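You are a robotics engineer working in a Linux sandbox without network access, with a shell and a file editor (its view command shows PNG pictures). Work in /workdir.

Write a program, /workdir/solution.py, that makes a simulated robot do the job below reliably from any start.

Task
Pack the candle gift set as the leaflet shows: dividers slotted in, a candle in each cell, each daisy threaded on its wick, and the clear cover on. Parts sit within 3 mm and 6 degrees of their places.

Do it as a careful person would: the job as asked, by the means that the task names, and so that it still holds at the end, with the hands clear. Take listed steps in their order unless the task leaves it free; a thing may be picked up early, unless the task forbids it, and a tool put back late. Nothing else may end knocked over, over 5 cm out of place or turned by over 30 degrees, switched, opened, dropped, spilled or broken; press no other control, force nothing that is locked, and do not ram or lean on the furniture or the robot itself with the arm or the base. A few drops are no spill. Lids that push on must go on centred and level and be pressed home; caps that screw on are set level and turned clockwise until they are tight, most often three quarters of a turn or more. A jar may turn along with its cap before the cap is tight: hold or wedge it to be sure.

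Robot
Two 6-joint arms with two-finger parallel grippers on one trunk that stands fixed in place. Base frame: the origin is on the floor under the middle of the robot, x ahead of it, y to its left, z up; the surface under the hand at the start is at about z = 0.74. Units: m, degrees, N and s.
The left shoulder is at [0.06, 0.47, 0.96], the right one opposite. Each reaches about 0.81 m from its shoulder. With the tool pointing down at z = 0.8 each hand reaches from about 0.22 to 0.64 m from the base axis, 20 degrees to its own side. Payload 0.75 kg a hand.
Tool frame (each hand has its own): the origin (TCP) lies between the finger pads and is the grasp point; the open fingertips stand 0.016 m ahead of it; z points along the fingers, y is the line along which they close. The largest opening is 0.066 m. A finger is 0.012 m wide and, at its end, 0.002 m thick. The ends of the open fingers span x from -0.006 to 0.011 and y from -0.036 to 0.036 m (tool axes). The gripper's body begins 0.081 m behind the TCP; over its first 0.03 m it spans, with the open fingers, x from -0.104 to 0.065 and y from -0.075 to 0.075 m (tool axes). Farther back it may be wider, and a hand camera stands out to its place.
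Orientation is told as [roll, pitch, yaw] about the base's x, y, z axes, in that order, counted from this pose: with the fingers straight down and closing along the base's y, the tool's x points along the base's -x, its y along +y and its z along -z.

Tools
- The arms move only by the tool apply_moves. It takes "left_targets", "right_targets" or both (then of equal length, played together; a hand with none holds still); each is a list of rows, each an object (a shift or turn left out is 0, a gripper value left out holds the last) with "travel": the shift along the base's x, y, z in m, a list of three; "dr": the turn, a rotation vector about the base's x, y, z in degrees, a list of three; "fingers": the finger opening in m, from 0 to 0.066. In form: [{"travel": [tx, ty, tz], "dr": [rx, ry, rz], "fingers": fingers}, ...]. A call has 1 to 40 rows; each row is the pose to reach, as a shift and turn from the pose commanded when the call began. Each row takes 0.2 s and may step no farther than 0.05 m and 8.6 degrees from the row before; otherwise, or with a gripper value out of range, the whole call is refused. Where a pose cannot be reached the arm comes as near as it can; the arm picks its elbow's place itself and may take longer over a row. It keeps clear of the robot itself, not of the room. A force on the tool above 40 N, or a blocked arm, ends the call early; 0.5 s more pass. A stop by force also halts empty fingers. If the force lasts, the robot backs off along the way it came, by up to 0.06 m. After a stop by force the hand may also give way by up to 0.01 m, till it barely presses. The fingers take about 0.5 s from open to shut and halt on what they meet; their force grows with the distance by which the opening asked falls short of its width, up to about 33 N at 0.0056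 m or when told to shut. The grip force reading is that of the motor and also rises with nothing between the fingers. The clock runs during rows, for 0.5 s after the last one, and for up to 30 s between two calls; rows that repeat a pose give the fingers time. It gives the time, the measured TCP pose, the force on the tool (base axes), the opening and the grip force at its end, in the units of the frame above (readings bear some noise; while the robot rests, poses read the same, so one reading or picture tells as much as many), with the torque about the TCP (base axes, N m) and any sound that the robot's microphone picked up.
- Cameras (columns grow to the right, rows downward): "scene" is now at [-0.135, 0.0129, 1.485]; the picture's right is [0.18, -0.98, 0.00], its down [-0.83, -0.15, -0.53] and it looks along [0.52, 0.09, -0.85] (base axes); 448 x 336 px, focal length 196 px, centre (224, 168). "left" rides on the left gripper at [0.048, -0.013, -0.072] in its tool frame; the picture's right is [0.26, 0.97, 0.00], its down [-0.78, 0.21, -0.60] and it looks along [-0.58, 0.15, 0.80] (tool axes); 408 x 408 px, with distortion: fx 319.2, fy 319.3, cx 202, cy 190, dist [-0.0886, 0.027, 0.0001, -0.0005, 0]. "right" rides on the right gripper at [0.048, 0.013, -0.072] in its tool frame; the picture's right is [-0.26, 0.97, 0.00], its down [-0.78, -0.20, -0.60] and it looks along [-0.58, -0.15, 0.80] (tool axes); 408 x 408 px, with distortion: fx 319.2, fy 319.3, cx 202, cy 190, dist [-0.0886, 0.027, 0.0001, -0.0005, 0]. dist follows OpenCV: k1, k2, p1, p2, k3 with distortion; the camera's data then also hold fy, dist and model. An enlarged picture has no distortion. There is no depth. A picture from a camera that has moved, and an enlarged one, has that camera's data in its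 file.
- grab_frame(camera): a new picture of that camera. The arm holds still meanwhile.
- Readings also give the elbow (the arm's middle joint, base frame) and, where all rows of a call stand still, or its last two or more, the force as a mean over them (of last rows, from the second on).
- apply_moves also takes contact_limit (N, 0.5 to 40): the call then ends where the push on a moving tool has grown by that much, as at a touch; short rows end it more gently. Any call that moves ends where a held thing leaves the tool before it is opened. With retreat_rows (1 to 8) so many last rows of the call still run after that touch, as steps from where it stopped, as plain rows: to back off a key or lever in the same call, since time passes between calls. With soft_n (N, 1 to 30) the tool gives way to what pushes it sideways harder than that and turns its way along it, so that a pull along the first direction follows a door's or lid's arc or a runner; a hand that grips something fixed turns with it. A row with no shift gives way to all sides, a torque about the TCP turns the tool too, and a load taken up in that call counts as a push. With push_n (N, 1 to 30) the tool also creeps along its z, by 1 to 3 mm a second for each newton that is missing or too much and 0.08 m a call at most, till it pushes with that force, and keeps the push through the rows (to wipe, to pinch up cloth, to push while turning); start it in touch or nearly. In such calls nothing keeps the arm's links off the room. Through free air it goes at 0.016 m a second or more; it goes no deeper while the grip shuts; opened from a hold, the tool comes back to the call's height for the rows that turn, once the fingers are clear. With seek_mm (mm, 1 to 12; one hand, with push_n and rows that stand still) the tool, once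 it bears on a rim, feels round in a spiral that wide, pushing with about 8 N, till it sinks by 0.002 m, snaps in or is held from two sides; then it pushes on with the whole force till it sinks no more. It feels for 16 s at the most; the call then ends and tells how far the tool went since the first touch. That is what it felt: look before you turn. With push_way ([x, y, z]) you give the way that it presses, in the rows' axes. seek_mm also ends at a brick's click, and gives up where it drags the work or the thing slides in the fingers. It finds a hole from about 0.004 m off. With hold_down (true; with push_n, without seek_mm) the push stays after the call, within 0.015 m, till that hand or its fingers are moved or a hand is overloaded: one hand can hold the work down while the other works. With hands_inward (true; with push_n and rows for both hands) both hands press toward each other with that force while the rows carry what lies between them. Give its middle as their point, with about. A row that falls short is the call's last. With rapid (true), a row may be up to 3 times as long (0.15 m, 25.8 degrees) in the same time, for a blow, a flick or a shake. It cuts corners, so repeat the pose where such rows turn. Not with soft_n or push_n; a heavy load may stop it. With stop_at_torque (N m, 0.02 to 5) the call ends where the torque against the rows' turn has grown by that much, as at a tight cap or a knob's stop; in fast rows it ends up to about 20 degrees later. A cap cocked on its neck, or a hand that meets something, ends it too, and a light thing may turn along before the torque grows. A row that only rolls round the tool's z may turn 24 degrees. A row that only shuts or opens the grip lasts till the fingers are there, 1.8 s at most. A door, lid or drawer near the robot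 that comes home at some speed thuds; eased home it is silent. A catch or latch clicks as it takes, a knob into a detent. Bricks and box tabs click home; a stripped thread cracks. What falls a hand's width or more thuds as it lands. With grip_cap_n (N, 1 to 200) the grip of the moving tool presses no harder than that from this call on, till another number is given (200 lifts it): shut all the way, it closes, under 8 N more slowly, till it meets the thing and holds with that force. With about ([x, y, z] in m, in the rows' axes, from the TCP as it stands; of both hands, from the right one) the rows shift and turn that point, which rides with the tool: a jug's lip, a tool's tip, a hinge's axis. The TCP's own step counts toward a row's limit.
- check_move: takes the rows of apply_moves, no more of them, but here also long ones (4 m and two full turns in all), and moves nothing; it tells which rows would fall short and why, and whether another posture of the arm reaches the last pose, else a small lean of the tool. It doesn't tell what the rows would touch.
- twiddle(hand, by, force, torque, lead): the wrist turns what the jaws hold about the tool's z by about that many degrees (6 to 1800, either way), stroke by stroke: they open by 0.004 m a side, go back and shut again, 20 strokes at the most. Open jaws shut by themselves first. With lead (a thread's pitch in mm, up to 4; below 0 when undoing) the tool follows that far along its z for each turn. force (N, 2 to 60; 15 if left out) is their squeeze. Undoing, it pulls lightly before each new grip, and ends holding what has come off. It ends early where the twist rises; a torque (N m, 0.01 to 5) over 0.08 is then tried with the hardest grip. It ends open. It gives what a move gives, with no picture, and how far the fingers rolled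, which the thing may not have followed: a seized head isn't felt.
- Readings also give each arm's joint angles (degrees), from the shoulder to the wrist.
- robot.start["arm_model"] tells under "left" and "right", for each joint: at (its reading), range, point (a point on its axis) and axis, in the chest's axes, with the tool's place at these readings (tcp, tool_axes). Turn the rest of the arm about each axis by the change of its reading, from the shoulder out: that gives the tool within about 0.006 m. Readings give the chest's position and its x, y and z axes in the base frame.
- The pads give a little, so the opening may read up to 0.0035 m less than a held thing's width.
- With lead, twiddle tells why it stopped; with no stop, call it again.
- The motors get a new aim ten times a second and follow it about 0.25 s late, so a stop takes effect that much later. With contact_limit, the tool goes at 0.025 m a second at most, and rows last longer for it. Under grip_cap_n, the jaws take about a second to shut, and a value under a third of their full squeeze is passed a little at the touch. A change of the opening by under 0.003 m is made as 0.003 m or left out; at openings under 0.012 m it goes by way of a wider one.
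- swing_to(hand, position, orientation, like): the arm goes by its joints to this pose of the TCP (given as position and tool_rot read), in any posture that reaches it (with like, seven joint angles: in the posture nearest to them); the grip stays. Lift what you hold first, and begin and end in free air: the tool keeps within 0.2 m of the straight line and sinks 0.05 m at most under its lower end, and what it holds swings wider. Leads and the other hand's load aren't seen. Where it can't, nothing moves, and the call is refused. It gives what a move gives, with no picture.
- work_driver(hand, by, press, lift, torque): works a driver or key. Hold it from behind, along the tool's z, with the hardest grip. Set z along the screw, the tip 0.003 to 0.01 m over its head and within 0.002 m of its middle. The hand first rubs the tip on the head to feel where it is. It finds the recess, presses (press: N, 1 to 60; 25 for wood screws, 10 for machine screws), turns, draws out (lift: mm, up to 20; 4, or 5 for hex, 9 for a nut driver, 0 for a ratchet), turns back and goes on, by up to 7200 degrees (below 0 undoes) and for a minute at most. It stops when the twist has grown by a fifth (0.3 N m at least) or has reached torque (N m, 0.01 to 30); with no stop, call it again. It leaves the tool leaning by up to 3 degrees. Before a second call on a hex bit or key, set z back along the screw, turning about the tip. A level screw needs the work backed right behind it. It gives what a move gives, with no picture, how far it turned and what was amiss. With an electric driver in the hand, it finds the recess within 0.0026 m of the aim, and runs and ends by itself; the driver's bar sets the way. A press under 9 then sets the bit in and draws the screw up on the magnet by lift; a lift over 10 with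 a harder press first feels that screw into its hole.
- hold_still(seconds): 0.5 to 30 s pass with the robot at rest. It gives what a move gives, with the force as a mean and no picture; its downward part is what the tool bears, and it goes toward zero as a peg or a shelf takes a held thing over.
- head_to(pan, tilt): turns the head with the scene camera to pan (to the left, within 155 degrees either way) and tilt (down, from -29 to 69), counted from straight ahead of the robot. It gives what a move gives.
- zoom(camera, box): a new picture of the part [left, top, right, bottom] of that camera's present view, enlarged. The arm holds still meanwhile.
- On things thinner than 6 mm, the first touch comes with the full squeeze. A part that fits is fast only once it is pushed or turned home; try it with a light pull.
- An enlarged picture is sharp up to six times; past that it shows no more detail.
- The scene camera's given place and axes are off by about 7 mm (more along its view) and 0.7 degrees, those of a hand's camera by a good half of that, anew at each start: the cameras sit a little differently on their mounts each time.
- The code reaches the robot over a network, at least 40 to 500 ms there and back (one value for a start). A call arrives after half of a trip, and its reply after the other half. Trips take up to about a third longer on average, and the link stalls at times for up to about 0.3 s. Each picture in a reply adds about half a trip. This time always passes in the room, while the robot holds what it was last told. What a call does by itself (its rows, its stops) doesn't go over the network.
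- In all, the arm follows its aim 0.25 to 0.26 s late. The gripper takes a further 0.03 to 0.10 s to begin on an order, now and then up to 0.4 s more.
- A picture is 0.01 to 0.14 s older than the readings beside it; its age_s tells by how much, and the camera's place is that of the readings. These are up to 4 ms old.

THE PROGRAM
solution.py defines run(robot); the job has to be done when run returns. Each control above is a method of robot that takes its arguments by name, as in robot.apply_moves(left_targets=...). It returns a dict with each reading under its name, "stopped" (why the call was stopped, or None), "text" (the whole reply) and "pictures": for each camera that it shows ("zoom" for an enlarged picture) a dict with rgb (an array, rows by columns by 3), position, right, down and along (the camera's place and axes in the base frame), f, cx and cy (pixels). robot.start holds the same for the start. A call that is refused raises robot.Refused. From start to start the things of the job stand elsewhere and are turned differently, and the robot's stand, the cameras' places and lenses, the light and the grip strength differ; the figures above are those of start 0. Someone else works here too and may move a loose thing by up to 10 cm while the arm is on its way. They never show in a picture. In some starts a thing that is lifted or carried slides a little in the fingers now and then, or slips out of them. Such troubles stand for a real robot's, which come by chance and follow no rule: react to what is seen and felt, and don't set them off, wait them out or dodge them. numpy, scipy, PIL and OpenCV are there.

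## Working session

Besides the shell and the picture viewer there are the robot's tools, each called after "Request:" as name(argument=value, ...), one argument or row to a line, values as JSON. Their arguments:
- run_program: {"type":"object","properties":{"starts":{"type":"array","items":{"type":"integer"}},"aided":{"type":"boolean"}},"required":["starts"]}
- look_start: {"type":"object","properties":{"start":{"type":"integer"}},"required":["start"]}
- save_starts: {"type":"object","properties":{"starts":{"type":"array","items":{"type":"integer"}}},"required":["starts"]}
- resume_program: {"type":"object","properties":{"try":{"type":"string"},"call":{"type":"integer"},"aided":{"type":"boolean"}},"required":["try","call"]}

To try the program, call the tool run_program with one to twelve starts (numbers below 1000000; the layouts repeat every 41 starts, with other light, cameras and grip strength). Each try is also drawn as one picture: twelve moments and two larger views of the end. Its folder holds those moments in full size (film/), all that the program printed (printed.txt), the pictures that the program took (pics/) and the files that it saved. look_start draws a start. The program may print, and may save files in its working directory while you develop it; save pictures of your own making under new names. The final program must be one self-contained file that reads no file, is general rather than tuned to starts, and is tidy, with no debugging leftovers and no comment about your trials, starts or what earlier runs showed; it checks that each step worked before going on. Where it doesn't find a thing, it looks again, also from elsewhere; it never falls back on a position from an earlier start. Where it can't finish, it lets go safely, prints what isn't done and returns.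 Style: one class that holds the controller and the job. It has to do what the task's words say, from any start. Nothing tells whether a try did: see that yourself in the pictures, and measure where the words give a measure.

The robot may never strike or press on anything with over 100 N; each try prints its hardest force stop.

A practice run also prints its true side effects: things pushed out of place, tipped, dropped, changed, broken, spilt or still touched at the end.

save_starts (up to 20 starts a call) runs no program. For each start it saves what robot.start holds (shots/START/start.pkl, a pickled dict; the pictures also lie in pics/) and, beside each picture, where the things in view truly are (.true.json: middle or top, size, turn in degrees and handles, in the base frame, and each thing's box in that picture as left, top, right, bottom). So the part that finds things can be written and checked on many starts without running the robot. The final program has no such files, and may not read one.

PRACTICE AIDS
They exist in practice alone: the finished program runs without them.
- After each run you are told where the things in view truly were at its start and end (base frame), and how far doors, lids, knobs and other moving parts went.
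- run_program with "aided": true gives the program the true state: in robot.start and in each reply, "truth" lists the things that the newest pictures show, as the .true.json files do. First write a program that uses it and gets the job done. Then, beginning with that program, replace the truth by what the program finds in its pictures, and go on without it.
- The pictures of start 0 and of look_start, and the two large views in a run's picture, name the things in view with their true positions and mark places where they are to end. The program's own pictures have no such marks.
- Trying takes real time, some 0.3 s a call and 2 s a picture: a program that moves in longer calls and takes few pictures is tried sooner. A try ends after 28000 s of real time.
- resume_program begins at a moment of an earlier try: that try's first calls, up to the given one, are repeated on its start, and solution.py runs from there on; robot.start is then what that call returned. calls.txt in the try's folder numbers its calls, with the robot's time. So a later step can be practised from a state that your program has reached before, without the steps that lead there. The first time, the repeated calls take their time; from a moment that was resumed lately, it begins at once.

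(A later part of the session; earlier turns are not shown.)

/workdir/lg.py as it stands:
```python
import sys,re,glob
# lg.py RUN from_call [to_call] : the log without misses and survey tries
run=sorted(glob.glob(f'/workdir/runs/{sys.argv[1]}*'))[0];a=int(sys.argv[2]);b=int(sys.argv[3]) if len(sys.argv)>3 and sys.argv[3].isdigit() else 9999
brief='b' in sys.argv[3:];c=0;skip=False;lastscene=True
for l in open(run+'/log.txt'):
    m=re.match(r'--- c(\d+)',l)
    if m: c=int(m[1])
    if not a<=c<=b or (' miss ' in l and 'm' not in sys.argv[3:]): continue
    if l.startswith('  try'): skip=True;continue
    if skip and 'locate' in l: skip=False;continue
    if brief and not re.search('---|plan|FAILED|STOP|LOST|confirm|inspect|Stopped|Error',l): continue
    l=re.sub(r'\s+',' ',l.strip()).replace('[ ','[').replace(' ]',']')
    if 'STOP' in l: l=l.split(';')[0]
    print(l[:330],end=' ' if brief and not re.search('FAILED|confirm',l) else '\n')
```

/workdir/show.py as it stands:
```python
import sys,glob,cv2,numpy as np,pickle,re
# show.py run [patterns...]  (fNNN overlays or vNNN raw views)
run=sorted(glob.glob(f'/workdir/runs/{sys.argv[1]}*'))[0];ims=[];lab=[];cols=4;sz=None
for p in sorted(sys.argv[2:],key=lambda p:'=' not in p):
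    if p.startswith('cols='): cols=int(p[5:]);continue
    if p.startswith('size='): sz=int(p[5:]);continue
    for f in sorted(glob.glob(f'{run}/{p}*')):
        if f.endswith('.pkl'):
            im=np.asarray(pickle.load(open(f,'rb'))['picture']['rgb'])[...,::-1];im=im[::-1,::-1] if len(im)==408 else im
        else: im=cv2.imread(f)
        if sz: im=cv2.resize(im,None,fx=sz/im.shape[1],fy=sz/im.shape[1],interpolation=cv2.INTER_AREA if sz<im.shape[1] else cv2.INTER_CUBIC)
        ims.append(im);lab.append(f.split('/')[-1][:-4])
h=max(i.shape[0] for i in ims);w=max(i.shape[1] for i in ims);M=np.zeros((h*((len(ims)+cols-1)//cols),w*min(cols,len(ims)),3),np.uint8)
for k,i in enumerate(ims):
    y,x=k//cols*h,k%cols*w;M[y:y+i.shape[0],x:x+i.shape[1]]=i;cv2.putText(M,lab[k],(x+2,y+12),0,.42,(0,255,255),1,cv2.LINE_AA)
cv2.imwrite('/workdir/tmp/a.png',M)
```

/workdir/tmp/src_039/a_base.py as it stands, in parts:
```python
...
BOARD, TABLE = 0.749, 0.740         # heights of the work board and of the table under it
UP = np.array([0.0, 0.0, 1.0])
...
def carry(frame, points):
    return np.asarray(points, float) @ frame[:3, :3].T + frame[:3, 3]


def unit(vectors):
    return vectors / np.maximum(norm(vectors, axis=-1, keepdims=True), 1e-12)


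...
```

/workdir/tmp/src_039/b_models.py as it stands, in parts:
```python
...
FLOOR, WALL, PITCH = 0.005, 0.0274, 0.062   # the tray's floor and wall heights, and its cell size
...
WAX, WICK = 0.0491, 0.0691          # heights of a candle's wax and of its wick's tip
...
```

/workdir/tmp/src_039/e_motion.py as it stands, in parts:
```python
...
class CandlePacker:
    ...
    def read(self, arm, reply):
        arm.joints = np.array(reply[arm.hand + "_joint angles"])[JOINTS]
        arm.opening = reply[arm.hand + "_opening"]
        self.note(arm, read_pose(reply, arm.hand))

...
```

View /workdir/tmp/a.png

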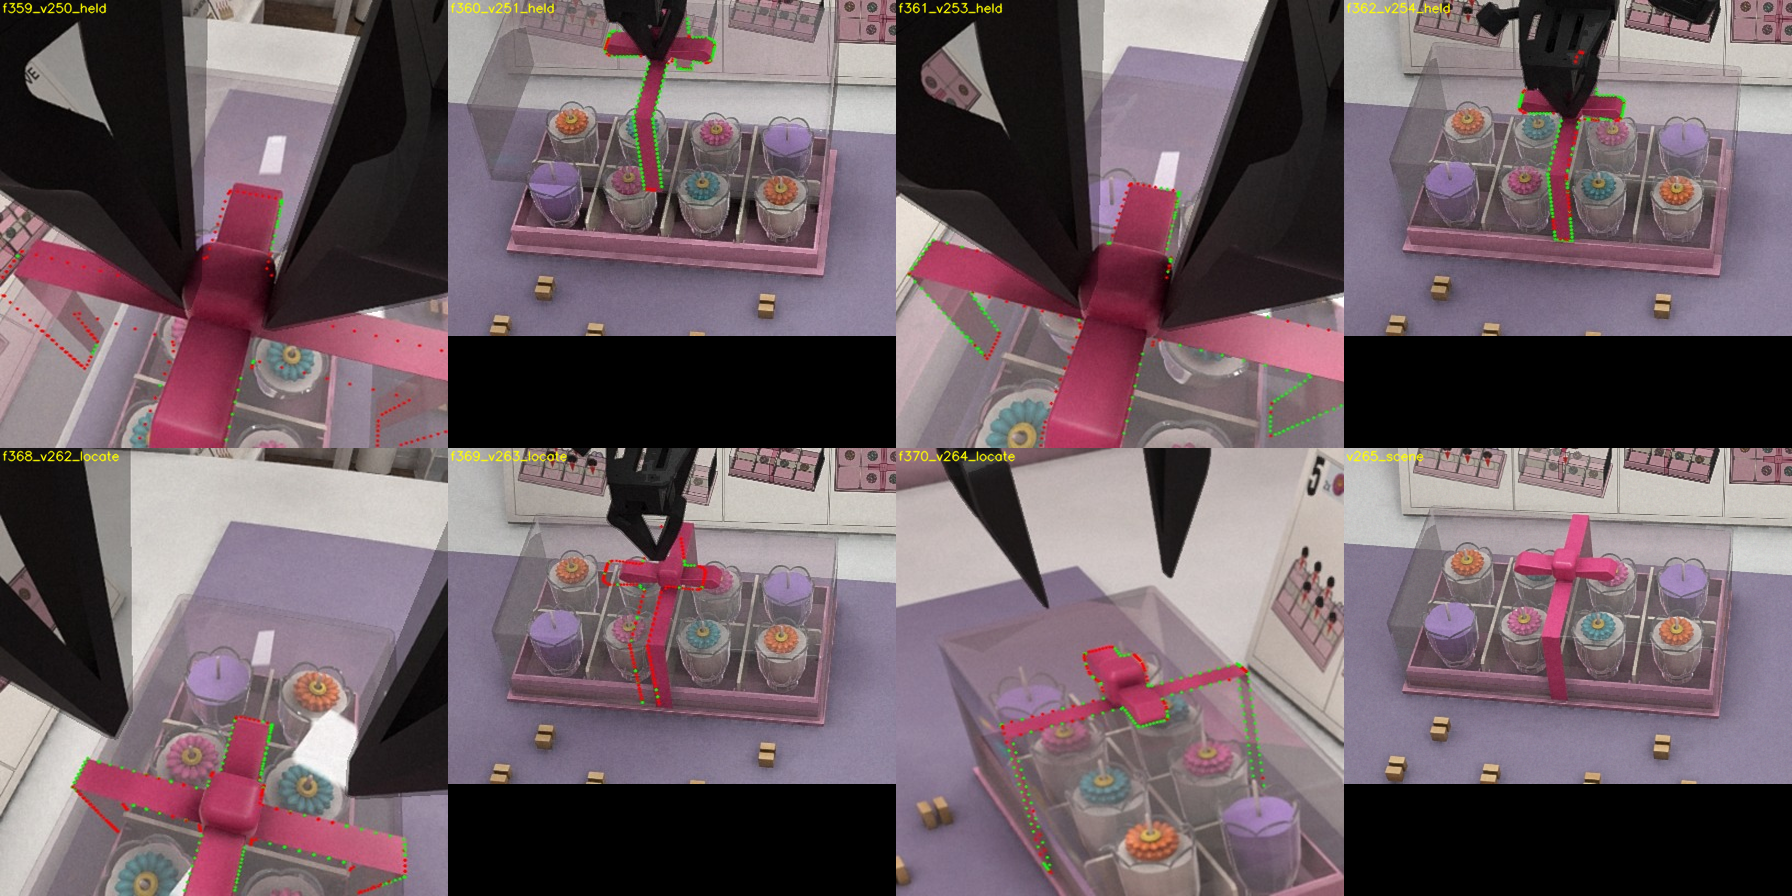

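```bash
cd /workdir && python3 lg.py 040_start14 0 b | cut -c1-200 | tail -14; python3 lg.py 040_start17 0 b | cut -c1-240 | tail -28; python3 lg.py 040_start4 0 b | cut -c1-200 | grep -A1 -E "lilac|inspect"
```

```text
--- c370 t543 plan candle ivory right direct [-28. -405. 1.] 78 confirm 0.2 [0.1 -0. -0.3 0.2 -0. 0.]
--- c387 t578 plan candle lilac left direct [-123. -344. -0.] 0 confirm 1.1 [-0.3 -1. -0.3 0.3 -0.2 0.]
--- c416 t616 plan daisy orange left direct [-145. -277. -1.] 0 confirm 6.3 [-3. 5.5 -0.8 0. -0. -0.]
FAILED daisy orange 0
--- c462 t653 plan daisy pink left direct [-217. -38. -2.] 9 confirm 0.6 [0.3 -0.5 -0.1 -0. -0. -0.]
--- c479 t688 plan daisy teal left direct [-2. 189. -1.] 0 confirm 0.8 [0.7 -0.2 -0.4 0. -0. -0.]
--- c494 t711 plan daisy teal left direct [-208. 234. -1.] 0 confirm 0.5 [-0.4 0.1 -0.3 0. -0. -0.]
--- c511 t738 plan daisy pink left direct [-211. 120. -1.] 0 confirm 0.5 [0.4 -0.2 -0.1 0. -0. -0.]
--- c527 t763 plan daisy orange left direct [-60. 172. -1.] 0 confirm 0.5 [-0.3 -0.1 -0.5 0. 0. -0.]
--- c543 t787 FAILED daisy orange 1
--- c570 t791 FAILED daisy orange 2
--- c595 t791 FAILED daisy orange 3
--- c620 t791 FAILED daisy orange 4
--- c645 t791 FAILED daisy orange 5
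--- c163 t285 plan short divider card left direct [-148. -155. -0.] 0 confirm 0.4 [0.4 -0.1 0. -0.1 -0. -0.1]
--- c213 t329 plan candle lilac right direct [-41. -234. -0.] 0 confirm 1.5 [-1.2 -0.9 -0.1 -0.1 0. 0.]
--- c227 t390 plan candle ivory right direct [65. -200. -0.] 0 confirm 0.7 [-0.5 0.5 0.2 -0. 0.1 0.]
--- c243 t418 plan candle ivory right relay [97. -298. -0.] 0 --- c256 t443 plan candle ivory left direct [-196. -91. 2.] 0 FAILED candle ivory 0
--- c272 t458 plan candle ivory left direct [-170. -180. -0.] 0 confirm 0.6 [-0. 0.4 0.6 0. 0. 0.]
--- c286 t495 plan candle ivory left direct [-204. -276. -0.] 0 confirm 0.5 [0.4 -0.3 0.3 0.1 0. 0.]
--- c302 t523 plan candle ivory right relay [-106. -362. -0.] 0 --- c317 t550 plan candle ivory left direct [-196. -91. 1.] 1 confirm 1.3 [1. 0.8 0.4 -0. -0.1 0.]
--- c335 t583 plan candle ivory right relay [107. -340. 5.] 83 --- c350 t616 plan candle ivory right relay [-26. -302. 13.] 80 STOP call 355 stopped in row 4 (right hand): the held thing left the tool c356 t630 right LOST [0. 0. 0.] [0. 0. 
--- c367 t638 plan candle lilac right relay [-124. -279. -0.] 0 --- c380 t670 plan candle lilac left direct [-196. -91. 0.] 0 confirm 1.1 [0.8 0.6 0.5 -0. -0. 0.]
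--- c396 t699 plan candle ivory right relay [-13. -326. 11.] 79 --- c411 t732 plan candle ivory left direct [-194. -91. 0.] 0 confirm 2.3 [-1.1 2.1 0.1 0.1 0.1 -0.]
FAILED candle ivory 1
--- c439 t770 plan candle ivory left direct [31. -29. 6.] 0 confirm 1.8 [1.1 1.3 0.7 -0. 0.1 0.]
--- c455 t803 plan candle ivory right relay [-0. -413. 4.] 83 --- c470 t835 plan candle ivory left direct [-195. -91. 1.] 0 confirm 1.5 [1.4 0.3 0.1 -0.1 -0. -0.]
--- c499 t875 plan daisy orange right direct [-103. -166. -1.] 0 confirm 0.3 [0.1 -0. -0.5 -0. 0. -0.]
--- c513 t902 plan daisy pink left direct [29. 177. -1.] 0 confirm 0.6 [-0.2 -0.1 -0.8 0. 0. 0.]
--- c529 t931 plan daisy teal left direct [-25. 167. -1.] 0 confirm 0.9 [-0.4 -0.8 -0.5 -0. -0. 0.]
--- c545 t960 plan daisy teal left direct [-221. -40. -5.] 38 confirm 0.8 [-0.8 0.1 -0.1 0. 0. 0.]
--- c559 t987 plan daisy pink left direct [-108. 169. -1.] 0 confirm 0.3 [-0.2 -0.1 -0.4 -0. -0. -0.]
--- c577 t1024 plan daisy orange left direct [-214. 8. -1.] 0 confirm 0.5 [0.2 -0.1 -0.7 0. 0. 0.]
inspect daisy orange 4.5 --- c603 t1054 plan daisy orange left direct [34. 95. 54.] 0 FAILED daisy orange 0
--- c636 t1073 FAILED daisy orange 1
inspect candle ivory inf --- c645 t1073 plan candle ivory left relay [21. 96. 18.] 81 FAILED candle ivory 1
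--- c667 t1112 plan candle ivory left relay [21. 93. 18.] 82 FAILED candle ivory 2
--- c689 t1135 plan candle ivory left relay [23. 94. 17.] 78 FAILED candle ivory 3
--- c711 t1156 plan candle ivory left relay [23. 94. 16.] 77 FAILED candle ivory 4
inspect candle ivory inf --- c733 t1177 plan candle ivory left direct [32. 31. 5.] 0 confirm 0.4 [0.3 -0.2 0.3 0.2 -0.1 -0.]
--- c736 t1190 plan candle ivory left relay [23. 94. 16.] 76 FAILED candle ivory 5
inspect candle ivory inf --- c758 t1203 plan candle ivory left direct [32. 31. 5.] 0 confirm 0.3 [0.2 -0.2 0.2 0.2 -0. -0.]
--- c205 t317 plan candle lilac left direct [-31. -245. -0.] 0 confirm 1.1 [-0.8 0.4 0.9 0. 0. 0.]
--- c219 t352 plan candle ivory left direct [-91. -200. -0.] 0 confirm 1.1 [0.4 -0.7 1. -0. 0. 0.]
--
--- c335 t551 plan candle lilac left direct [-131. -339. -1.] 0 FAILED candle lilac 0
--- c372 t610 plan candle ivory right relay [-62. -366. -0.] 0 --- c385 t640 plan candle ivory left direct [-197. -196. 0.] 1 confirm 1.6 [-0.2 -1.4 1.1 -0.1 -0. 0.]
--- c402 t671 plan candle lilac left direct [-129. -350. -0.] 0 confirm 2.1 [-1.8 -1. -0.2 0.1 -0. 0.]
FAILED candle lilac 1
--- c429 t706 plan candle lilac left direct [-32. 92. 5.] 0 confirm 2.0 [-1.9 0.4 0.2 -0. -0.1 0.]
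--- c443 t720 plan daisy orange right direct [-2. -298. -1.] 0 confirm 0.9 [0.7 -0.1 -0.7 -0. 0. -0.]
```

```bash
cd /workdir && python3 lg.py 040_start14 416 416 m | cut -c1-200; echo; python3 lg.py 040_start17 577 603 m | cut -c1-200; echo; python3 lg.py 040_start4 402 429 m | cut -c1-200
```

```text
--- c416 t616
plan daisy orange left direct [-145. -277. -1.] 0
v186 locate 0.86 87 [-0.26 -1.1 1.07] [-0.05 -0.04 0.01]
c419 t625 left at grasp [2. -0.87 3.35] [-0.23 -0.04 0.16] lean 28 open 37.7 0.2 [-3.3, 9.0, 7.0]
c420 t627 left gripped [3. -1.45 3.56] [-0.2 -0.32 -0.1] lean 28 open 26.0 13.4 [-3.0, 8.1, 4.4]
c421 t628 left lifted [3.5 -1.97 1.72] [-0.07 -0.35 -0.28] lean 28 open 26.0 13.5 [1.1, -2.0, -3.4]
c422 t630 left hover [0.67 -1.3 0.2] [0.26 0.31 -0.15] lean 28 open 26.0 13.3 [5.8, -6.1, -1.7]
v187 held 0.56 57 [2.74 -1.51 1.09] [-1. -1.74 -0.01]
v187 tray 0.85 112 [0.45 -0.08 0.13] [0.15 0. 0.02]
v187 locate 0.96 90 [-1.01 -0.35 0.4] [-0.02 0.01 -0.07]
miss [0.61 0.29 1.38] [0.07 0.34 0.08]
miss [0.61 0.56 -0.83] [0.07 -0.01 -0.13]
miss [-0.57 -1.1 0.27] [0.07 -0.01 0.17]
miss [-0.45 -0.59 -0.13] [0.12 0.08 0.17]
c427 t640 left gate [0.76 0.08 0.13] [0.12 0.08 0.17] lean 26 open 26.0 13.2 [2.3, -0.2, 2.3]
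v188 held 0.50 51 [0.86 -0.28 -0.58] [-0.4 -0.61 -0.]
lined [1.3 -1. -0.6 -0.5 -0.3 0.2]
miss [-0.3 -0.28 0.57] [-0.1 0.29 0.04]
c429 t642 left gate [0.51 0.03 -0.56] [-0.1 0.29 0.04] lean 26 open 26.0 13.4 [1.4, -1.5, 1.9]
v189 held 0.49 49 [1.09 -0.42 -0.75] [-0.34 -0.56 0.]
lined [0.8 -0.9 -1.8 -0.5 0. 0.1]
c431 t644 left sunk [2.87 -0.64 12.06] [0. 0. -0.] lean 26 open 25.7 12.4 [-2.1, 1.6, 6.3]
seated [2.1 -2. 12.1 -0.5 -0.4 -0.]
v190 tray 0.88 133 [-0.25 -0.04 0.21] [0.08 0.05 0.05]
v190 locate 0.89 47 [-1.06 -0.2 0.41] [0.06 0.02 -0.06]
v190 locate 0.49 49 [-5.41 3.1 -0.82] [0.02 -0.01 -0.]
confirm 6.3 [-3. 5.5 -0.8 0. -0. -0.]
FAILED daisy orange 0
v191 tray 0.89 676 [-0.18 0.12 -0.45] [-0.06 -0.02 -0.08]
surveyed t653 da.pi(-217, -38)T9 da.pi(-211, 120) da.te(-208, 234) co.ri(-78, 383) da.or(-60, 172) da.te(-2, 189) lack 0 1 0
survey cpu 10

--- c577 t1024
plan daisy orange left direct [-214. 8. -1.] 0
v246 locate 0.82 79 [-0.31 0.22 0.78] [-0.02 -0.03 0.]
c580 t1030 left at grasp [0.02 0.73 -0.43] [0.06 0.16 0.] lean 8 open 37.7 0.1 [-3.4, 4.5, 2.3]
c581 t1032 left gripped [0.62 -0.96 -0.02] [-0.08 0.19 -0.01] lean 8 open 25.8 15.5 [-1.7, 2.5, 2.7]
c582 t1034 left lifted [0.87 -1.72 -0.66] [0.11 0.27 0.03] lean 8 open 25.8 15.1 [0.7, -0.6, -3.4]
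c583 t1037 left hover [0.74 1.22 -0.66] [-0.09 -0.2 -0.16] lean 8 open 25.8 15.0 [-10.2, 5.7, -0.5]
v247 held 0.84 83 [-0.04 -0.24 1.15] [-0.25 -0.49 0.01]
v247 tray 0.79 103 [0.17 -0.31 -0.39] [-0.04 -0.08 0.01]
v247 locate 0.81 70 [1.29 1.32 1.06] [-0.01 -0.01 0.22]
miss [-0.35 -0.53 -1.3] [-0.04 -0.06 -0.08]
miss [0.32 0.07 -1.2] [-0.17 -0.1 -0.1]
c586 t1042 left gate [-0.34 0.16 1.2] [-0.17 -0.1 -0.1] lean 8 open 25.8 15.6 [1.4, -0.4, 2.4]
v248 held 0.86 85 [-0.17 0.07 0.21] [0.03 0.06 0.]
lined [-0.1 0.3 1.4 -0.2 -0.1 -0.1]
c588 t1045 left sunk [-1.06 0.32 7.19] [0. 0. -0.] lean 8 open 25.8 15.1 [1.2, -0.6, 3.1]
seated [-0.7 0.8 7.2 -0.1 0.1 0.]
v249 tray 0.76 135 [-0.16 0.3 -0.31] [-0.01 0.01 -0.02]
v249 locate 0.81 50 [1.22 1.99 1.39] [0.07 -0.08 -0.09]
v249 locate 0.56 53 [0.25 -0.02 -0.65] [0. 0. 0.]
confirm 0.5 [0.2 -0.1 -0.7 0. 0. 0.]
v250 tray 0.87 774 [0.56 0.37 -0.6] [-0.08 -0.01 -0.]
inspect daisy orange 4.5
surveyed t1054 da.or(34, 95) co.ri(-78, 389) lack 0 0 0
survey cpu 2
--- c603 t1054
plan daisy orange left direct [34. 95. 54.] 0
v259 locate 0.73 74 [-0.84 0.1 0.78] [-0.01 -0.04 0.]
c606 t1065 left at grasp [-0.54 -5.69 5.35] [-0.52 -0.51 0.07] lean 35 open 38.3 1.3 [-6.2, 2.7, 7.9]
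FAILED daisy orange 0
v260 tray 0.87 765 [0.15 0.01 -0.62] [-0.09 -0.01 -0.02]
surveyed t1073 co.ri(-78, 389) lack 0 1 0
survey cpu 9

--- c402 t671
plan candle lilac left direct [-129. -350. -0.] 0
v190 locate 0.65 117 [-1.03 0.34 0.72] [-0.03 -0.05 0.84]
c405 t679 left at grasp [0.12 1.26 -1.47] [0.14 0.08 -0.06] lean 45 open 59.7 0.1 [-5.4, 11.2, 1.8]
c406 t681 left gripped [-0.27 0.67 -1.27] [0.14 0.08 -0.05] lean 45 open 41.1 28.6 [-4.8, 9.8, 2.6]
c407 t683 left lifted [-1.47 0.78 -3.52] [0.36 0.07 -0.42] lean 45 open 41.1 28.0 [3.0, -4.4, -4.5]
c408 t688 left hover [0.26 -0.04 -0.93] [0.11 0.02 -0.28] lean 45 open 41.1 28.4 [1.4, 0.2, 1.3]
v191 tray 0.80 195 [0.05 0.19 0.09] [0.02 0.01 -0.07]
v191 held 0.35 32 [0.14 0.13 0.09] [0.56 0.09 -0.01]
c410 t692 left hover [0.64 0.05 -1.34] [-0.04 -0.15 0.03] lean 45 open 41.1 28.1 [1.8, 0.4, 1.6]
v192 tray 0.80 194 [0.03 0.23 0.01] [-0.01 0.02 0.01]
v192 held 0.42 40 [0.51 -0.53 0.01] [0.27 0.1 -0.02]
miss [0.57 0.48 1.09] [0.11 0.24 -0.14]
c412 t695 left gate [-0.48 -0.29 -1.06] [0.11 0.24 -0.14] lean 45 open 41.1 28.1 [-0.3, 1.4, 1.1]
v193 held 0.38 36 [0.07 0.21 0.01] [0.07 -0.1 -0.09]
lined [-1. 0.4 -1.3 0.3 0.2 -0.1]
c414 t697 left sunk [-1.06 -0.22 0.75] [0. 0. 0.] lean 45 open 41.1 28.2 [0.3, 1.1, 1.1]
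seated [-1. 0.3 0.8 0.3 0.1 0.]
v194 tray 0.85 362 [-0.24 0.17 -0.03] [0.08 -0.01 -0.03]
v194 locate 0.65 55 [-1.05 -1.81 -0.16] [0.09 0.01 0.17]
confirm 2.1 [-1.8 -1. -0.2 0.1 -0. 0.]
FAILED candle lilac 1
v195 tray 0.92 741 [0.38 0.15 -0.18] [-0.05 -0.05 -0.04]
surveyed t706 da.te(-216, -18)T7 da.pi(-207, 271) da.te(-194, -132) da.pi(-37, -184) da.or(-35, 202) ca.li(-32, 92) da.or(-2, -298) co.ri(4, 369) lack 0 0 0
survey cpu 2
--- c429 t706
plan candle lilac left direct [-32. 92. 5.] 0
v204 locate 0.85 80 [-1.91 -0.88 0.47] [0.02 -0.08 1.38]
v205 tray 0.80 214 [-0.06 -0.43 -0.07] [0.07 0.03 -0.01]
v205 locate 0.78 73 [-1.85 -0.63 0.17] [0.03 -0.13 0.84]
confirm 2.0 [-1.9 0.4 0.2 -0. -0.1 0.]
v206 tray 0.92 741 [0.05 0.41 -0.2] [-0.05 -0.05 -0.]
surveyed t720 da.te(-216, -18)T7 da.pi(-207, 271) da.te(-194, -132) da.pi(-36, -184) da.or(-35, 202) da.or(-2, -298) co.ri(4, 370) lack 0 0 0
survey cpu 2
```

```bash
cd /workdir && python3 show.py 040_start14 'f*_v187_held*' 'f*_v188_held*' 'f*_v189_held*' v190 v191 cols=5 size=408; cp tmp/a.png tmp/b.png; python3 show.py 040_start17 'f*_v247_loc*' 'f*_v249_loc*' v250 v260 cols=5 size=408; python3 -c "
import cv2,numpy as np
a=cv2.imread('tmp/b.png');b=cv2.imread('tmp/a.png');cv2.imwrite('tmp/a.png',np.vstack([a,b]))"; python3 lg.py 040_start17 470 470 m | cut -c1-200; python3 - <<'EOF'
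import pickle,glob
for r,vs in (('040_start17',(247,249,250,260)),):
  for v in vs:
    d=pickle.load(open(glob.glob(f'/workdir/runs/{r}/v{v}_*')[0],'rb'))
    print(v,d['tray'][:3,3].round(4),[(t['name'][:8],t['centre']) for t in d['truth'] if t['centre'][0]>.52 and .15<t['centre'][1]<.2 or t['name']=='long divider'])
EOF
```

```text
--- c470 t835
plan candle ivory left direct [-195. -91. 1.] 0
v213 locate 0.89 178 [-0.81 -0.21 0.02] [-0.01 -0.08 0.36]
c475 t848 left at grasp [0.36 0.95 -0.46] [0.38 0.11 -0.05] lean 22 open 59.7 0.2 [-3.8, 4.8, 3.3]
c476 t850 left gripped [1.06 -0.53 0.16] [-0.02 0. 0.08] lean 22 open 40.9 30.4 [-2.3, 3.8, 0.8]
c477 t851 left lifted [-0.68 0.1 -2.82] [0.16 0.39 -0.13] lean 22 open 40.9 29.9 [0.0, -0.6, -5.1]
c478 t856 left hover [-1.79 1.21 -2.33] [0.11 0.26 -0.15] lean 22 open 40.9 29.9 [0.0, -0.4, 1.0]
v214 tray 0.84 82 [-0.76 0.25 0.8] [-0.03 0.01 -0.03]
v214 held 0.45 60 [1.81 -0.37 0.22] [-0.14 -1.14 2.48]
miss [1.69 -0.34 2.61] [0.2 0.25 -0.02]
miss [0.21 -1.16 0.61] [0.38 0.2 0.16]
miss [-0.15 0.57 0.14] [0.3 0.63 0.1]
c482 t864 left gate [0.32 -0.81 -0.12] [0.3 0.63 0.1] lean 21 open 40.9 30.1 [2.8, -1.9, 2.3]
v215 held 0.48 65 [-0.06 -0.19 -0.3] [-0.19 0.8 -2.27]
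lined [0.4 0.2 -0.1 -0.9 -1. -2.2]
c484 t866 left sunk [-0.15 -0.88 1.57] [-0. -0. 0.] lean 20 open 40.9 29.8 [0.7, -1.2, 1.4]
seated [0.6 0.7 1.6 -0.8 -1.1 -0.]
v216 tray 0.87 86 [0.03 -0.19 0.61] [-0.08 -0.01 -0.05]
v216 locate 0.86 81 [-1.07 -1.03 0.07] [0.05 0.07 0.31]
confirm 1.5 [1.4 0.3 0.1 -0.1 -0. -0.]
v217 tray 0.88 770 [1.29 0.08 -0.61] [-0.08 -0.01 0.03]
surveyed t875 da.te(-221, -40)T38 da.or(-214, 8) da.pi(-108, 169) da.or(-103, -166) co.ri(-78, 389) da.te(-25, 167) da.pi(29, 177) lack 0 0 0
survey cpu 2
247 [0.5088 0.0692 0.749 ] [('long div', [0.513, 0.08, 0.771]), ('orange w', [0.554, 0.172, 0.86]), ('ivory tu', [0.546, 0.174, 0.788])]
249 [0.509  0.0688 0.7486] [('long div', [0.513, 0.08, 0.771]), ('orange w', [0.546, 0.175, 0.807]), ('ivory tu', [0.546, 0.175, 0.788])]
250 [0.5088 0.0691 0.7487] [('long div', [0.513, 0.08, 0.771]), ('orange w', [0.546, 0.175, 0.807]), ('ivory tu', [0.546, 0.175, 0.788])]
260 [0.5094 0.0695 0.7484] [('long div', [0.513, 0.08, 0.771]), ('orange w', [0.549, 0.176, 0.807]), ('ivory tu', [0.549, 0.176, 0.788])]
```

View /workdir/tmp/a.png

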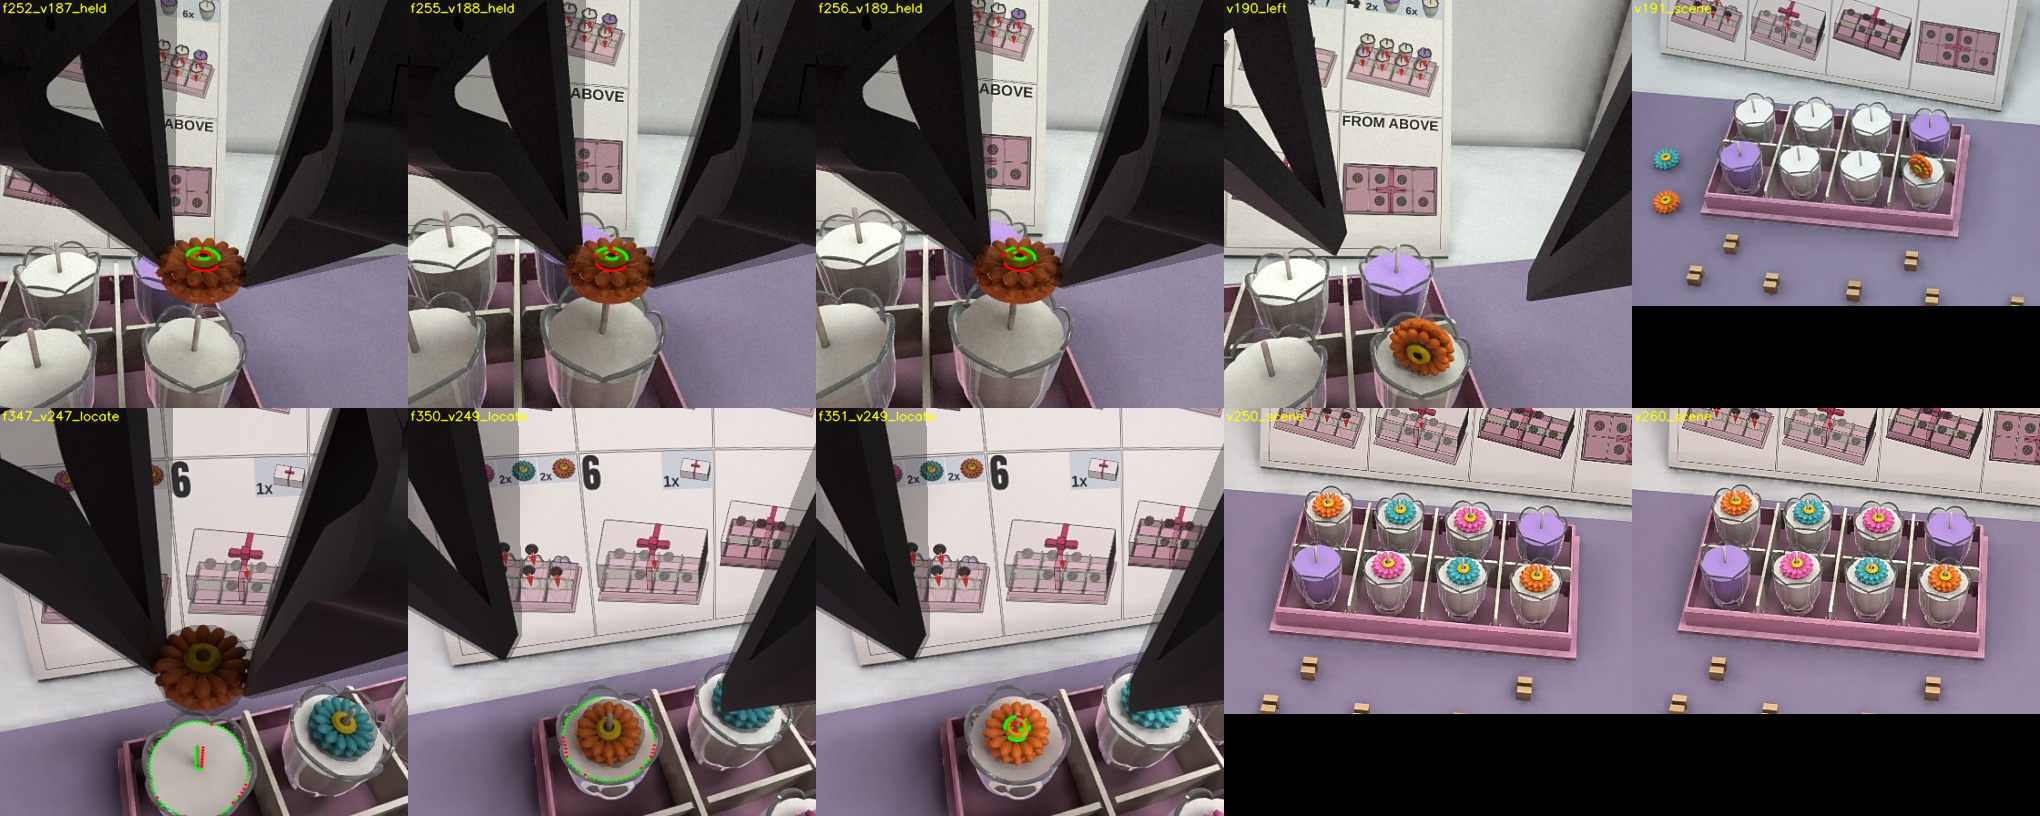

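```bash
cd /workdir && cat load.py an20.py; python3 lg.py 040_start16 0 b | grep -B1 -A1 "FAILED daisy" | cut -c1-200; for s in 0 13 14; do python3 lg.py 040_start$s 0 | grep -B4 -E "LOST" | cut -c1-170; echo; done
```

```text
import glob,pickle,sys,time,json
exec(''.join(open(f).read() for f in sorted(glob.glob('/workdir/src/*.py'))))
np.set_printoptions(precision=2,suppress=True,linewidth=220)
MM=np.array([1e3,1e3,1e3,1,1,1])
def draw(v,model,T,sc=1,flip=True):
    im=cv2.resize(v.rgb,None,fx=sc,fy=sc,interpolation=cv2.INTER_CUBIC)
    im=(im*(0.6+0.4*cv2.resize(v.free,None,fx=sc,fy=sc)[...,None])).astype(np.uint8)
    if model is not None:
      p,px,n,ch=usable_edges(v,model,T)
      if len(p):
        off=edge_offsets(v,px,n,ch,max(2,0.0004/pixel_size(v,T[:3,3])))
        for a,o in zip(px,off):
            a=(a+.5)*sc-.5;cv2.circle(im,(int(a[0]*16),int(a[1]*16)),12,(0,255,0) if abs(o)<max(.7,.00024/pixel_size(v,T[:3,3])) else (255,0,0),-1,cv2.LINE_AA,4)
    return np.ascontiguousarray((im[::-1,::-1] if flip and v.pose[2,1]>0 else im)[...,::-1])
def sheet(ims,cols,f='/workdir/tmp/a.png',labels=None):
    h=max(i.shape[0] for i in ims);w=max(i.shape[1] for i in ims);M=np.zeros((h*((len(ims)+cols-1)//cols),w*min(cols,len(ims)),3),np.uint8)
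    for k,i in enumerate(ims):
        y,x=k//cols*h,k%cols*w;M[y:y+i.shape[0],x:x+i.shape[1]]=i
        if labels: cv2.putText(M,str(labels[k]),(x+2,y+12),0,.42,(0,255,255),1,cv2.LINE_AA)
    cv2.imwrite(f,M)
def loadview(f):
    d=pickle.load(open(f,'rb'));v=make_view(d['picture'],d['pose']);v.free=d['free'].astype(np.float32);v.info=d;return v
import sys,glob,re
for run in sorted(glob.glob('/workdir/runs/%s*'%sys.argv[1])):
    txt=open(run+'/log.txt').read()
    for blk in txt.split('--- ')[1:]:
        if 'plan '+sys.argv[2] not in blk or 'confirm' not in blk: continue
        g=lambda p:(re.findall(p,blk) or [''])[-1]
        c=lambda s:re.sub(r'\s+',' ',s).strip()
        print(run[-2:],blk.split()[0],g(r'plan \w+ \w+ (\w)'),g(r'gate .* lean (\d+)'),'op',g(r'gripped.*open (\S+)'),g(r'sunk.*open (\S+)'),'| lined',c(g(r'lined \[(.*)\]')),'| seated',c(g(r'seated \[(.*)\]')),'| conf',c(g(r'confirm \w+ \[(.*)\]')),'F',g(r'sunk.*(\[.*\])'))
--- c383 t583 plan candle ivory right direct [-13. -356. -0.] 0 confirm 0.7 [-0.3 -0.5 0.4 -0.1 0.1 0.]
--- c412 t618 plan daisy orange left direct [-73. 197. -0.] 0 FAILED daisy orange 0
--- c470 t703 plan daisy pink left direct [-11. 165. -1.] 0 confirm 0.7 [-0.7 0.2 -0.2 0. 0. 0.]
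c252 t504 left at grasp [0.02 0.52 -0.19] [0.26 0.21 -0.01] lean 22 open 59.7 0.0 [-3.2, 6.1, 2.1]
c253 t506 left gripped [0.55 -0.66 -0.06] [-0.09 0.02 -0.] lean 22 open 41.5 32.9 [-1.5, 4.1, 2.4]
c254 t507 left lifted [0.23 -0.48 -3.17] [0.03 0.01 -0.06] lean 22 open 41.2 33.1 [0.5, -2.3, -4.9]
STOP call 255 stopped in row 10 (left hand): the held thing left the tool
c256 t512 left LOST [0. 0. 0.] [0. 0. 0.] lean 22 open 0.0 23.3 [3.1, -3.2, 0.2]
--
c393 t800 left at grasp [0.66 -2.01 1.27] [0.27 -0.09 -0.07] lean 34 open 60.0 0.1 [-3.5, 1.8, 1.2]
c394 t801 left gripped [1.77 -0.19 0.98] [0.19 -0.29 0.41] lean 34 open 41.2 33.4 [-1.8, -0.3, 4.3]
STOP call 395 stopped in row 4 (left hand): the held thing left the tool
c396 t805 left lifted [3.95 -1.24 2.99] [0.04 -0.9 0.76] lean 34 open 0.0 22.5 [-1.4, 0.1, -1.1]
c396 t805 left LOST [0. 0. 0.] [0. 0. -0.] lean 34 open 0.0 22.5 [-1.4, 0.1, -1.1]

plan candle ivory left direct [-203. -249. -0.] 0
v116 locate 0.87 172 [-0.31 -0.2 0.87] [-0.02 -0.05 -0.16]
c233 t420 left at grasp [-0.23 0.44 -1.57] [0.57 0.19 -0.15] lean 28 open 60.1 0.0 [-2.9, 7.2, 3.0]
c234 t421 left gripped [0.27 0.15 -1.47] [0.52 0.06 -0.11] lean 28 open 0.0 25.8 [-3.4, 5.9, 1.7]
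c234 t421 left LOST [0. 0. 0.] [0. 0. 0.] lean 28 open 0.0 25.8 [-3.4, 5.9, 1.7]

c355 t532 left at grasp [0.52 0.23 -1.43] [0.18 0.2 -0.09] lean 45 open 59.7 0.0 [-5.3, 9.2, 2.0]
c356 t533 left gripped [1.63 0.24 -1.23] [0.1 -0.08 -0.18] lean 45 open 40.8 23.2 [-3.6, 5.3, 1.4]
c357 t534 left lifted [1.72 1.6 -8.67] [0.82 0.05 -0.09] lean 45 open 40.8 23.3 [0.6, -1.2, -4.8]
STOP call 358 stopped in row 6 (left hand): the held thing left the tool
c359 t537 left LOST [0. 0. 0.] [-0. 0. -0.] lean 43 open 0.0 17.8 [1.0, -1.6, -1.5]
```

```bash
cd /workdir && cat > an21.py <<'EOF'
# dataset of hand views of candles standing in their cells
exec(open('load.py').read())
D=[]
for run in sorted(glob.glob('runs/039_*')+glob.glob('runs/040_*')):
    G=sorted(glob.glob(run+'/g*.pkl'))
    for a,b in zip(G,G[1:]):
        if not(a.endswith('_tray.pkl') and b.endswith('_locate.pkl') and a.split('_')[-2]==b.split('_')[-2]): continue
        t,c=pickle.load(open(a,'rb')),pickle.load(open(b,'rb'))
        if c['more'][0]!='candle': continue
        f=glob.glob(f"{run}/v{c['view']}_*")[0]
        if 'scene' in f: continue
        d=pickle.load(open(f,'rb'));T=d['truth']
        fin=pickle.load(open(run+'/final.pk','rb'))
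        div=[x for x in fin if 'divider' in x['name']];cen=np.mean([x['centre'] for x in div],0)
        loc=carry(inv(t['found']),c['found'][:3,3])
        cand=[(norm(np.array(x['centre'])[:2]-cen[:2]-loc[:2]),x) for x in T if 'candle' in x['name']]
        if not cand: continue
        e,x=min(cand,key=lambda p:p[0])
        if e>0.006: continue
        D.append(dict(run=run,f=f,tray=t['found'],tray0=t['start'],tshare=t['share'],tfree=t['free'],cand=c['found'],cand0=c['start'],cfree=c['free'],colour=c['more'][1],true=np.array(x['centre'])-cen,share=c['share'],opening=d['opening'],hand=d['hand'],cam=d['pose'],still=np.ptp([x['centre'][0] for x in div])<.0005))
pickle.dump(D,open('tmp/conf.pk','wb'));print(len(D))
EOF
python3 an21.py; cat > an22.py <<'EOF'
exec(open('load.py').read())
D=pickle.load(open('tmp/conf.pk','rb'))
R=[]
for d in D:
    loc=carry(inv(d['tray']),d['cand'][:3,3]);e=(loc[:2]-d['true'][:2])*1e3
    w=d['cand'][:3,3]+WAX*UP-d['cam'][:3,3];o=unit(w[:2]);ang=np.degrees(np.arccos(-unit(w)[2]))
    R.append((e@o,e@[-o[1],o[0]],(loc[2]-FLOOR)*1e3,ang,norm(w),d['colour']=='lilac',d['opening']>.055,d['share'],(d['tray'][2,3]-BOARD)*1e3,d['tshare']))
R=np.array(R)
for name,m in (('iv conf',(R[:,5]==0)&(R[:,6]==1)),('li conf',(R[:,5]==1)&(R[:,6]==1)),('iv daisyhover',(R[:,6]==0))):
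    print(name,m.sum(),'mean',R[m].mean(0),'\n   sd',R[m].std(0))
    print('   corr along',np.corrcoef(R[m][:,[0,2,3,4,7,8]].T)[0])
EOF
python3 an22.py
```

```text
417
iv conf 251 mean [-0.12 -0.19  0.78 33.85  0.14  0.    1.    0.87  0.06  0.78] 
   sd [ 0.55  0.37  0.5  14.01  0.01  0.    0.    0.08  0.39  0.08]
   corr along [ 1.   -0.39  0.27 -0.17 -0.21  0.22]
li conf 53 mean [ 0.44 -0.11  0.29 42.29  0.13  1.    1.    0.79 -0.12  0.81] 
   sd [ 0.63  0.36  0.5  10.91  0.01  0.    0.    0.09  0.37  0.07]
   corr along [ 1.   -0.35  0.62  0.18 -0.32  0.24]
iv daisyhover 113 mean [-0.1  -0.22  0.87 21.5   0.14  0.    0.    0.88  0.04  0.76] 
   sd [ 0.39  0.39  0.42 11.07  0.    0.    0.    0.06  0.4   0.08]
   corr along [ 1.   -0.26 -0.13 -0.1  -0.05  0.27]
```

```bash
cd /workdir && cat > an23.py <<'EOF'
exec(open('load.py').read())
import re
D=pickle.load(open('tmp/conf.pk','rb'))
R=[]
for d in D:
    if d['opening']<.055: continue
    n=d['f'].split('/')[-1][:4];L=open(d['run']+'/log.txt').read()
    blk=[b for b in L.split('--- ') if n+' tray' in b][0].split(n+' tray')[0]
    if 'sunk' not in blk or 'plan candle' not in blk: continue
    num=lambda s:np.array(s.split(),float)
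    sunk=num(re.findall(r'sunk \[(.*?)\]',blk)[-1]);lean=float(re.findall(r'sunk .*lean (\d+)',blk)[-1]);gate=num(re.findall(r'gate \[(.*?)\]',blk)[-1])
    held=re.findall(r'heldw? (\S+) \d+ \[(.*?)\] \[(.*?)\]',blk);hs=float(held[-1][0]);hd=num(held[-1][1])
    v=pickle.load(open(d['f'],'rb'));y=unit(v['tool'][:2,1]);o=np.array([y[1],-y[0]]);B=np.array([o,y])
    p=d['true'][:2];q=np.array([np.sign(p[0])*.031,np.clip(np.round((p[1]-.031)/.062),-2,1)*.062+.031]);true=(p-q)*1e3
    est=(carry(inv(d['tray']),d['cand'][:3,3])[:2]-q)*1e3
    lean*=np.sign(v['tool'][:2,2]@o)
    R.append((*B@true,*B@sunk[:2],*B@(true-sunk[:2]),*B@(est-sunk[:2]),lean,hs,sunk[2],d['colour']=='lilac',d['hand']=='left',*B@(sunk[:2]-gate[:2]-hd[:2]),*B@(d['tray']-d['tray0'])[:2,3]*1e3))
R=np.array(R);print(len(R),'true(2) sunk(2) true-sunk(2) est-sunk(2) lean hs sunkz lilac left sinkdrift(2) traymove(2)')
for name,m in [('all',R[:,0]<99)]+[('lean %d..%d %s'%(a,b,c),(R[:,8]>=a)&(R[:,8]<b)&(R[:,11]==(c=='li'))) for c in ('iv','li') for a,b in ((-30,5),(5,18),(18,30),(30,50))]+[('left',R[:,12]==1),('right',R[:,12]==0)]:
    print(name,m.sum(),'\n  mean',R[m].mean(0),'\n  sd  ',R[m].std(0))
print(np.sort(norm(R[:,:2],axis=1))[::-1][:25])
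EOF
python3 an23.py
```

```text
180 true(2) sunk(2) true-sunk(2) est-sunk(2) lean hs sunkz lilac left sinkdrift(2) traymove(2)
all 180 
  mean [-0.46 -0.   -0.   -0.1  -0.46  0.1  -0.36 -0.07 22.83  0.64  0.87  0.25  0.83 -0.32 -0.12  0.01  0.01] 
  sd   [ 1.07  0.95  0.75  0.68  0.91  0.68  0.83  0.51 13.15  0.1   0.58  0.43  0.37  0.49  0.42  0.33  0.21]
lean -30..5 iv 17 
  mean [-0.19  0.25  0.    0.09 -0.19  0.16 -0.32 -0.13 -1.12  0.66  0.82  0.    1.   -0.16  0.19 -0.01 -0.03] 
  sd   [0.97 0.8  0.53 0.66 1.12 0.53 1.1  0.36 2.76 0.12 0.55 0.   0.   0.3  0.43 0.15 0.19]
lean 5..18 iv 18 
  mean [-0.37  0.22  0.14 -0.1  -0.51  0.31 -0.63 -0.01  8.22  0.64  1.04  0.    1.   -0.23  0.07  0.02 -0.02] 
  sd   [1.33 0.97 0.82 0.88 1.05 0.4  0.96 0.35 2.74 0.14 0.68 0.   0.   0.54 0.37 0.39 0.2 ]
lean 18..30 iv 75 
  mean [-0.69 -0.05 -0.08 -0.07 -0.61  0.03 -0.67 -0.11 25.57  0.67  0.81  0.    0.81 -0.35 -0.13  0.    0.02] 
  sd   [0.86 0.88 0.74 0.67 0.59 0.58 0.47 0.47 2.79 0.06 0.45 0.   0.39 0.48 0.35 0.23 0.18]
lean 30..50 iv 23 
  mean [-0.42 -0.2  -0.19 -0.34 -0.23  0.13 -0.15 -0.09 39.39  0.6   1.03  0.    0.65 -0.36 -0.32 -0.1   0.08] 
  sd   [1.3  1.03 0.78 0.53 1.08 0.96 1.01 0.74 5.36 0.08 0.85 0.   0.48 0.52 0.46 0.53 0.26]
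lean -30..5 li 6 
  mean [ 0.24 -0.06  0.72 -0.1  -0.49  0.05 -0.6  -0.16 -0.5   0.64  0.69  1.    1.   -0.32 -0.11  0.08 -0.11] 
  sd   [0.85 0.6  0.37 0.43 0.56 0.31 0.42 0.35 0.96 0.18 0.45 0.   0.   0.73 0.36 0.17 0.16]
lean 5..18 li 8 
  mean [ 0.02  0.6  -0.12  0.16  0.14  0.44  0.62  0.23 16.    0.62  1.39  1.    1.   -0.58 -0.08  0.19  0.11] 
  sd   [0.92 0.83 0.78 0.68 0.72 0.66 0.71 0.59 2.65 0.13 0.46 0.   0.   0.67 0.37 0.14 0.28]
lean 18..30 li 23 
  mean [-0.23 -0.05 -0.   -0.1  -0.23  0.05 -0.   -0.06 25.96  0.61  0.66  1.    0.7  -0.32 -0.13  0.04 -0.03] 
  sd   [0.84 0.92 0.65 0.72 0.77 0.65 0.67 0.44 2.94 0.04 0.44 0.   0.46 0.41 0.44 0.21 0.24]
lean 30..50 li 8 
  mean [-0.19 -0.82  0.44 -0.45 -0.63 -0.37  0.59 -0.04 39.75  0.52  0.68  1.    1.   -0.24 -0.43  0.13  0.02] 
  sd   [0.82 0.9  0.61 0.51 0.75 0.63 0.73 0.49 4.76 0.09 0.37 0.   0.   0.36 0.43 0.22 0.18]
left 150 
  mean [-0.45 -0.03  0.04 -0.09 -0.49  0.05 -0.38 -0.08 21.27  0.64  0.87  0.25  1.   -0.27 -0.12  0.01  0.03] 
  sd   [ 1.09  0.96  0.71  0.7   0.9   0.62  0.87  0.5  13.43  0.1   0.54  0.43  0.    0.48  0.44  0.32  0.22]
right 30 
  mean [-0.53  0.15 -0.22 -0.19 -0.31  0.34 -0.27 -0.01 30.63  0.67  0.84  0.23  0.   -0.55 -0.12  0.03 -0.06] 
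  sd   [0.94 0.87 0.88 0.59 0.97 0.9  0.63 0.59 7.86 0.05 0.73 0.42 0.   0.51 0.31 0.41 0.18]
[4.25 4.24 3.61 3.16 3.   3.   2.93 2.83 2.75 2.66 2.24 2.24 2.24 2.24 2.24 2.24 2.24 2.24 2.06 2.06 2.02 2.02 2.02 2.02 2.02]
```

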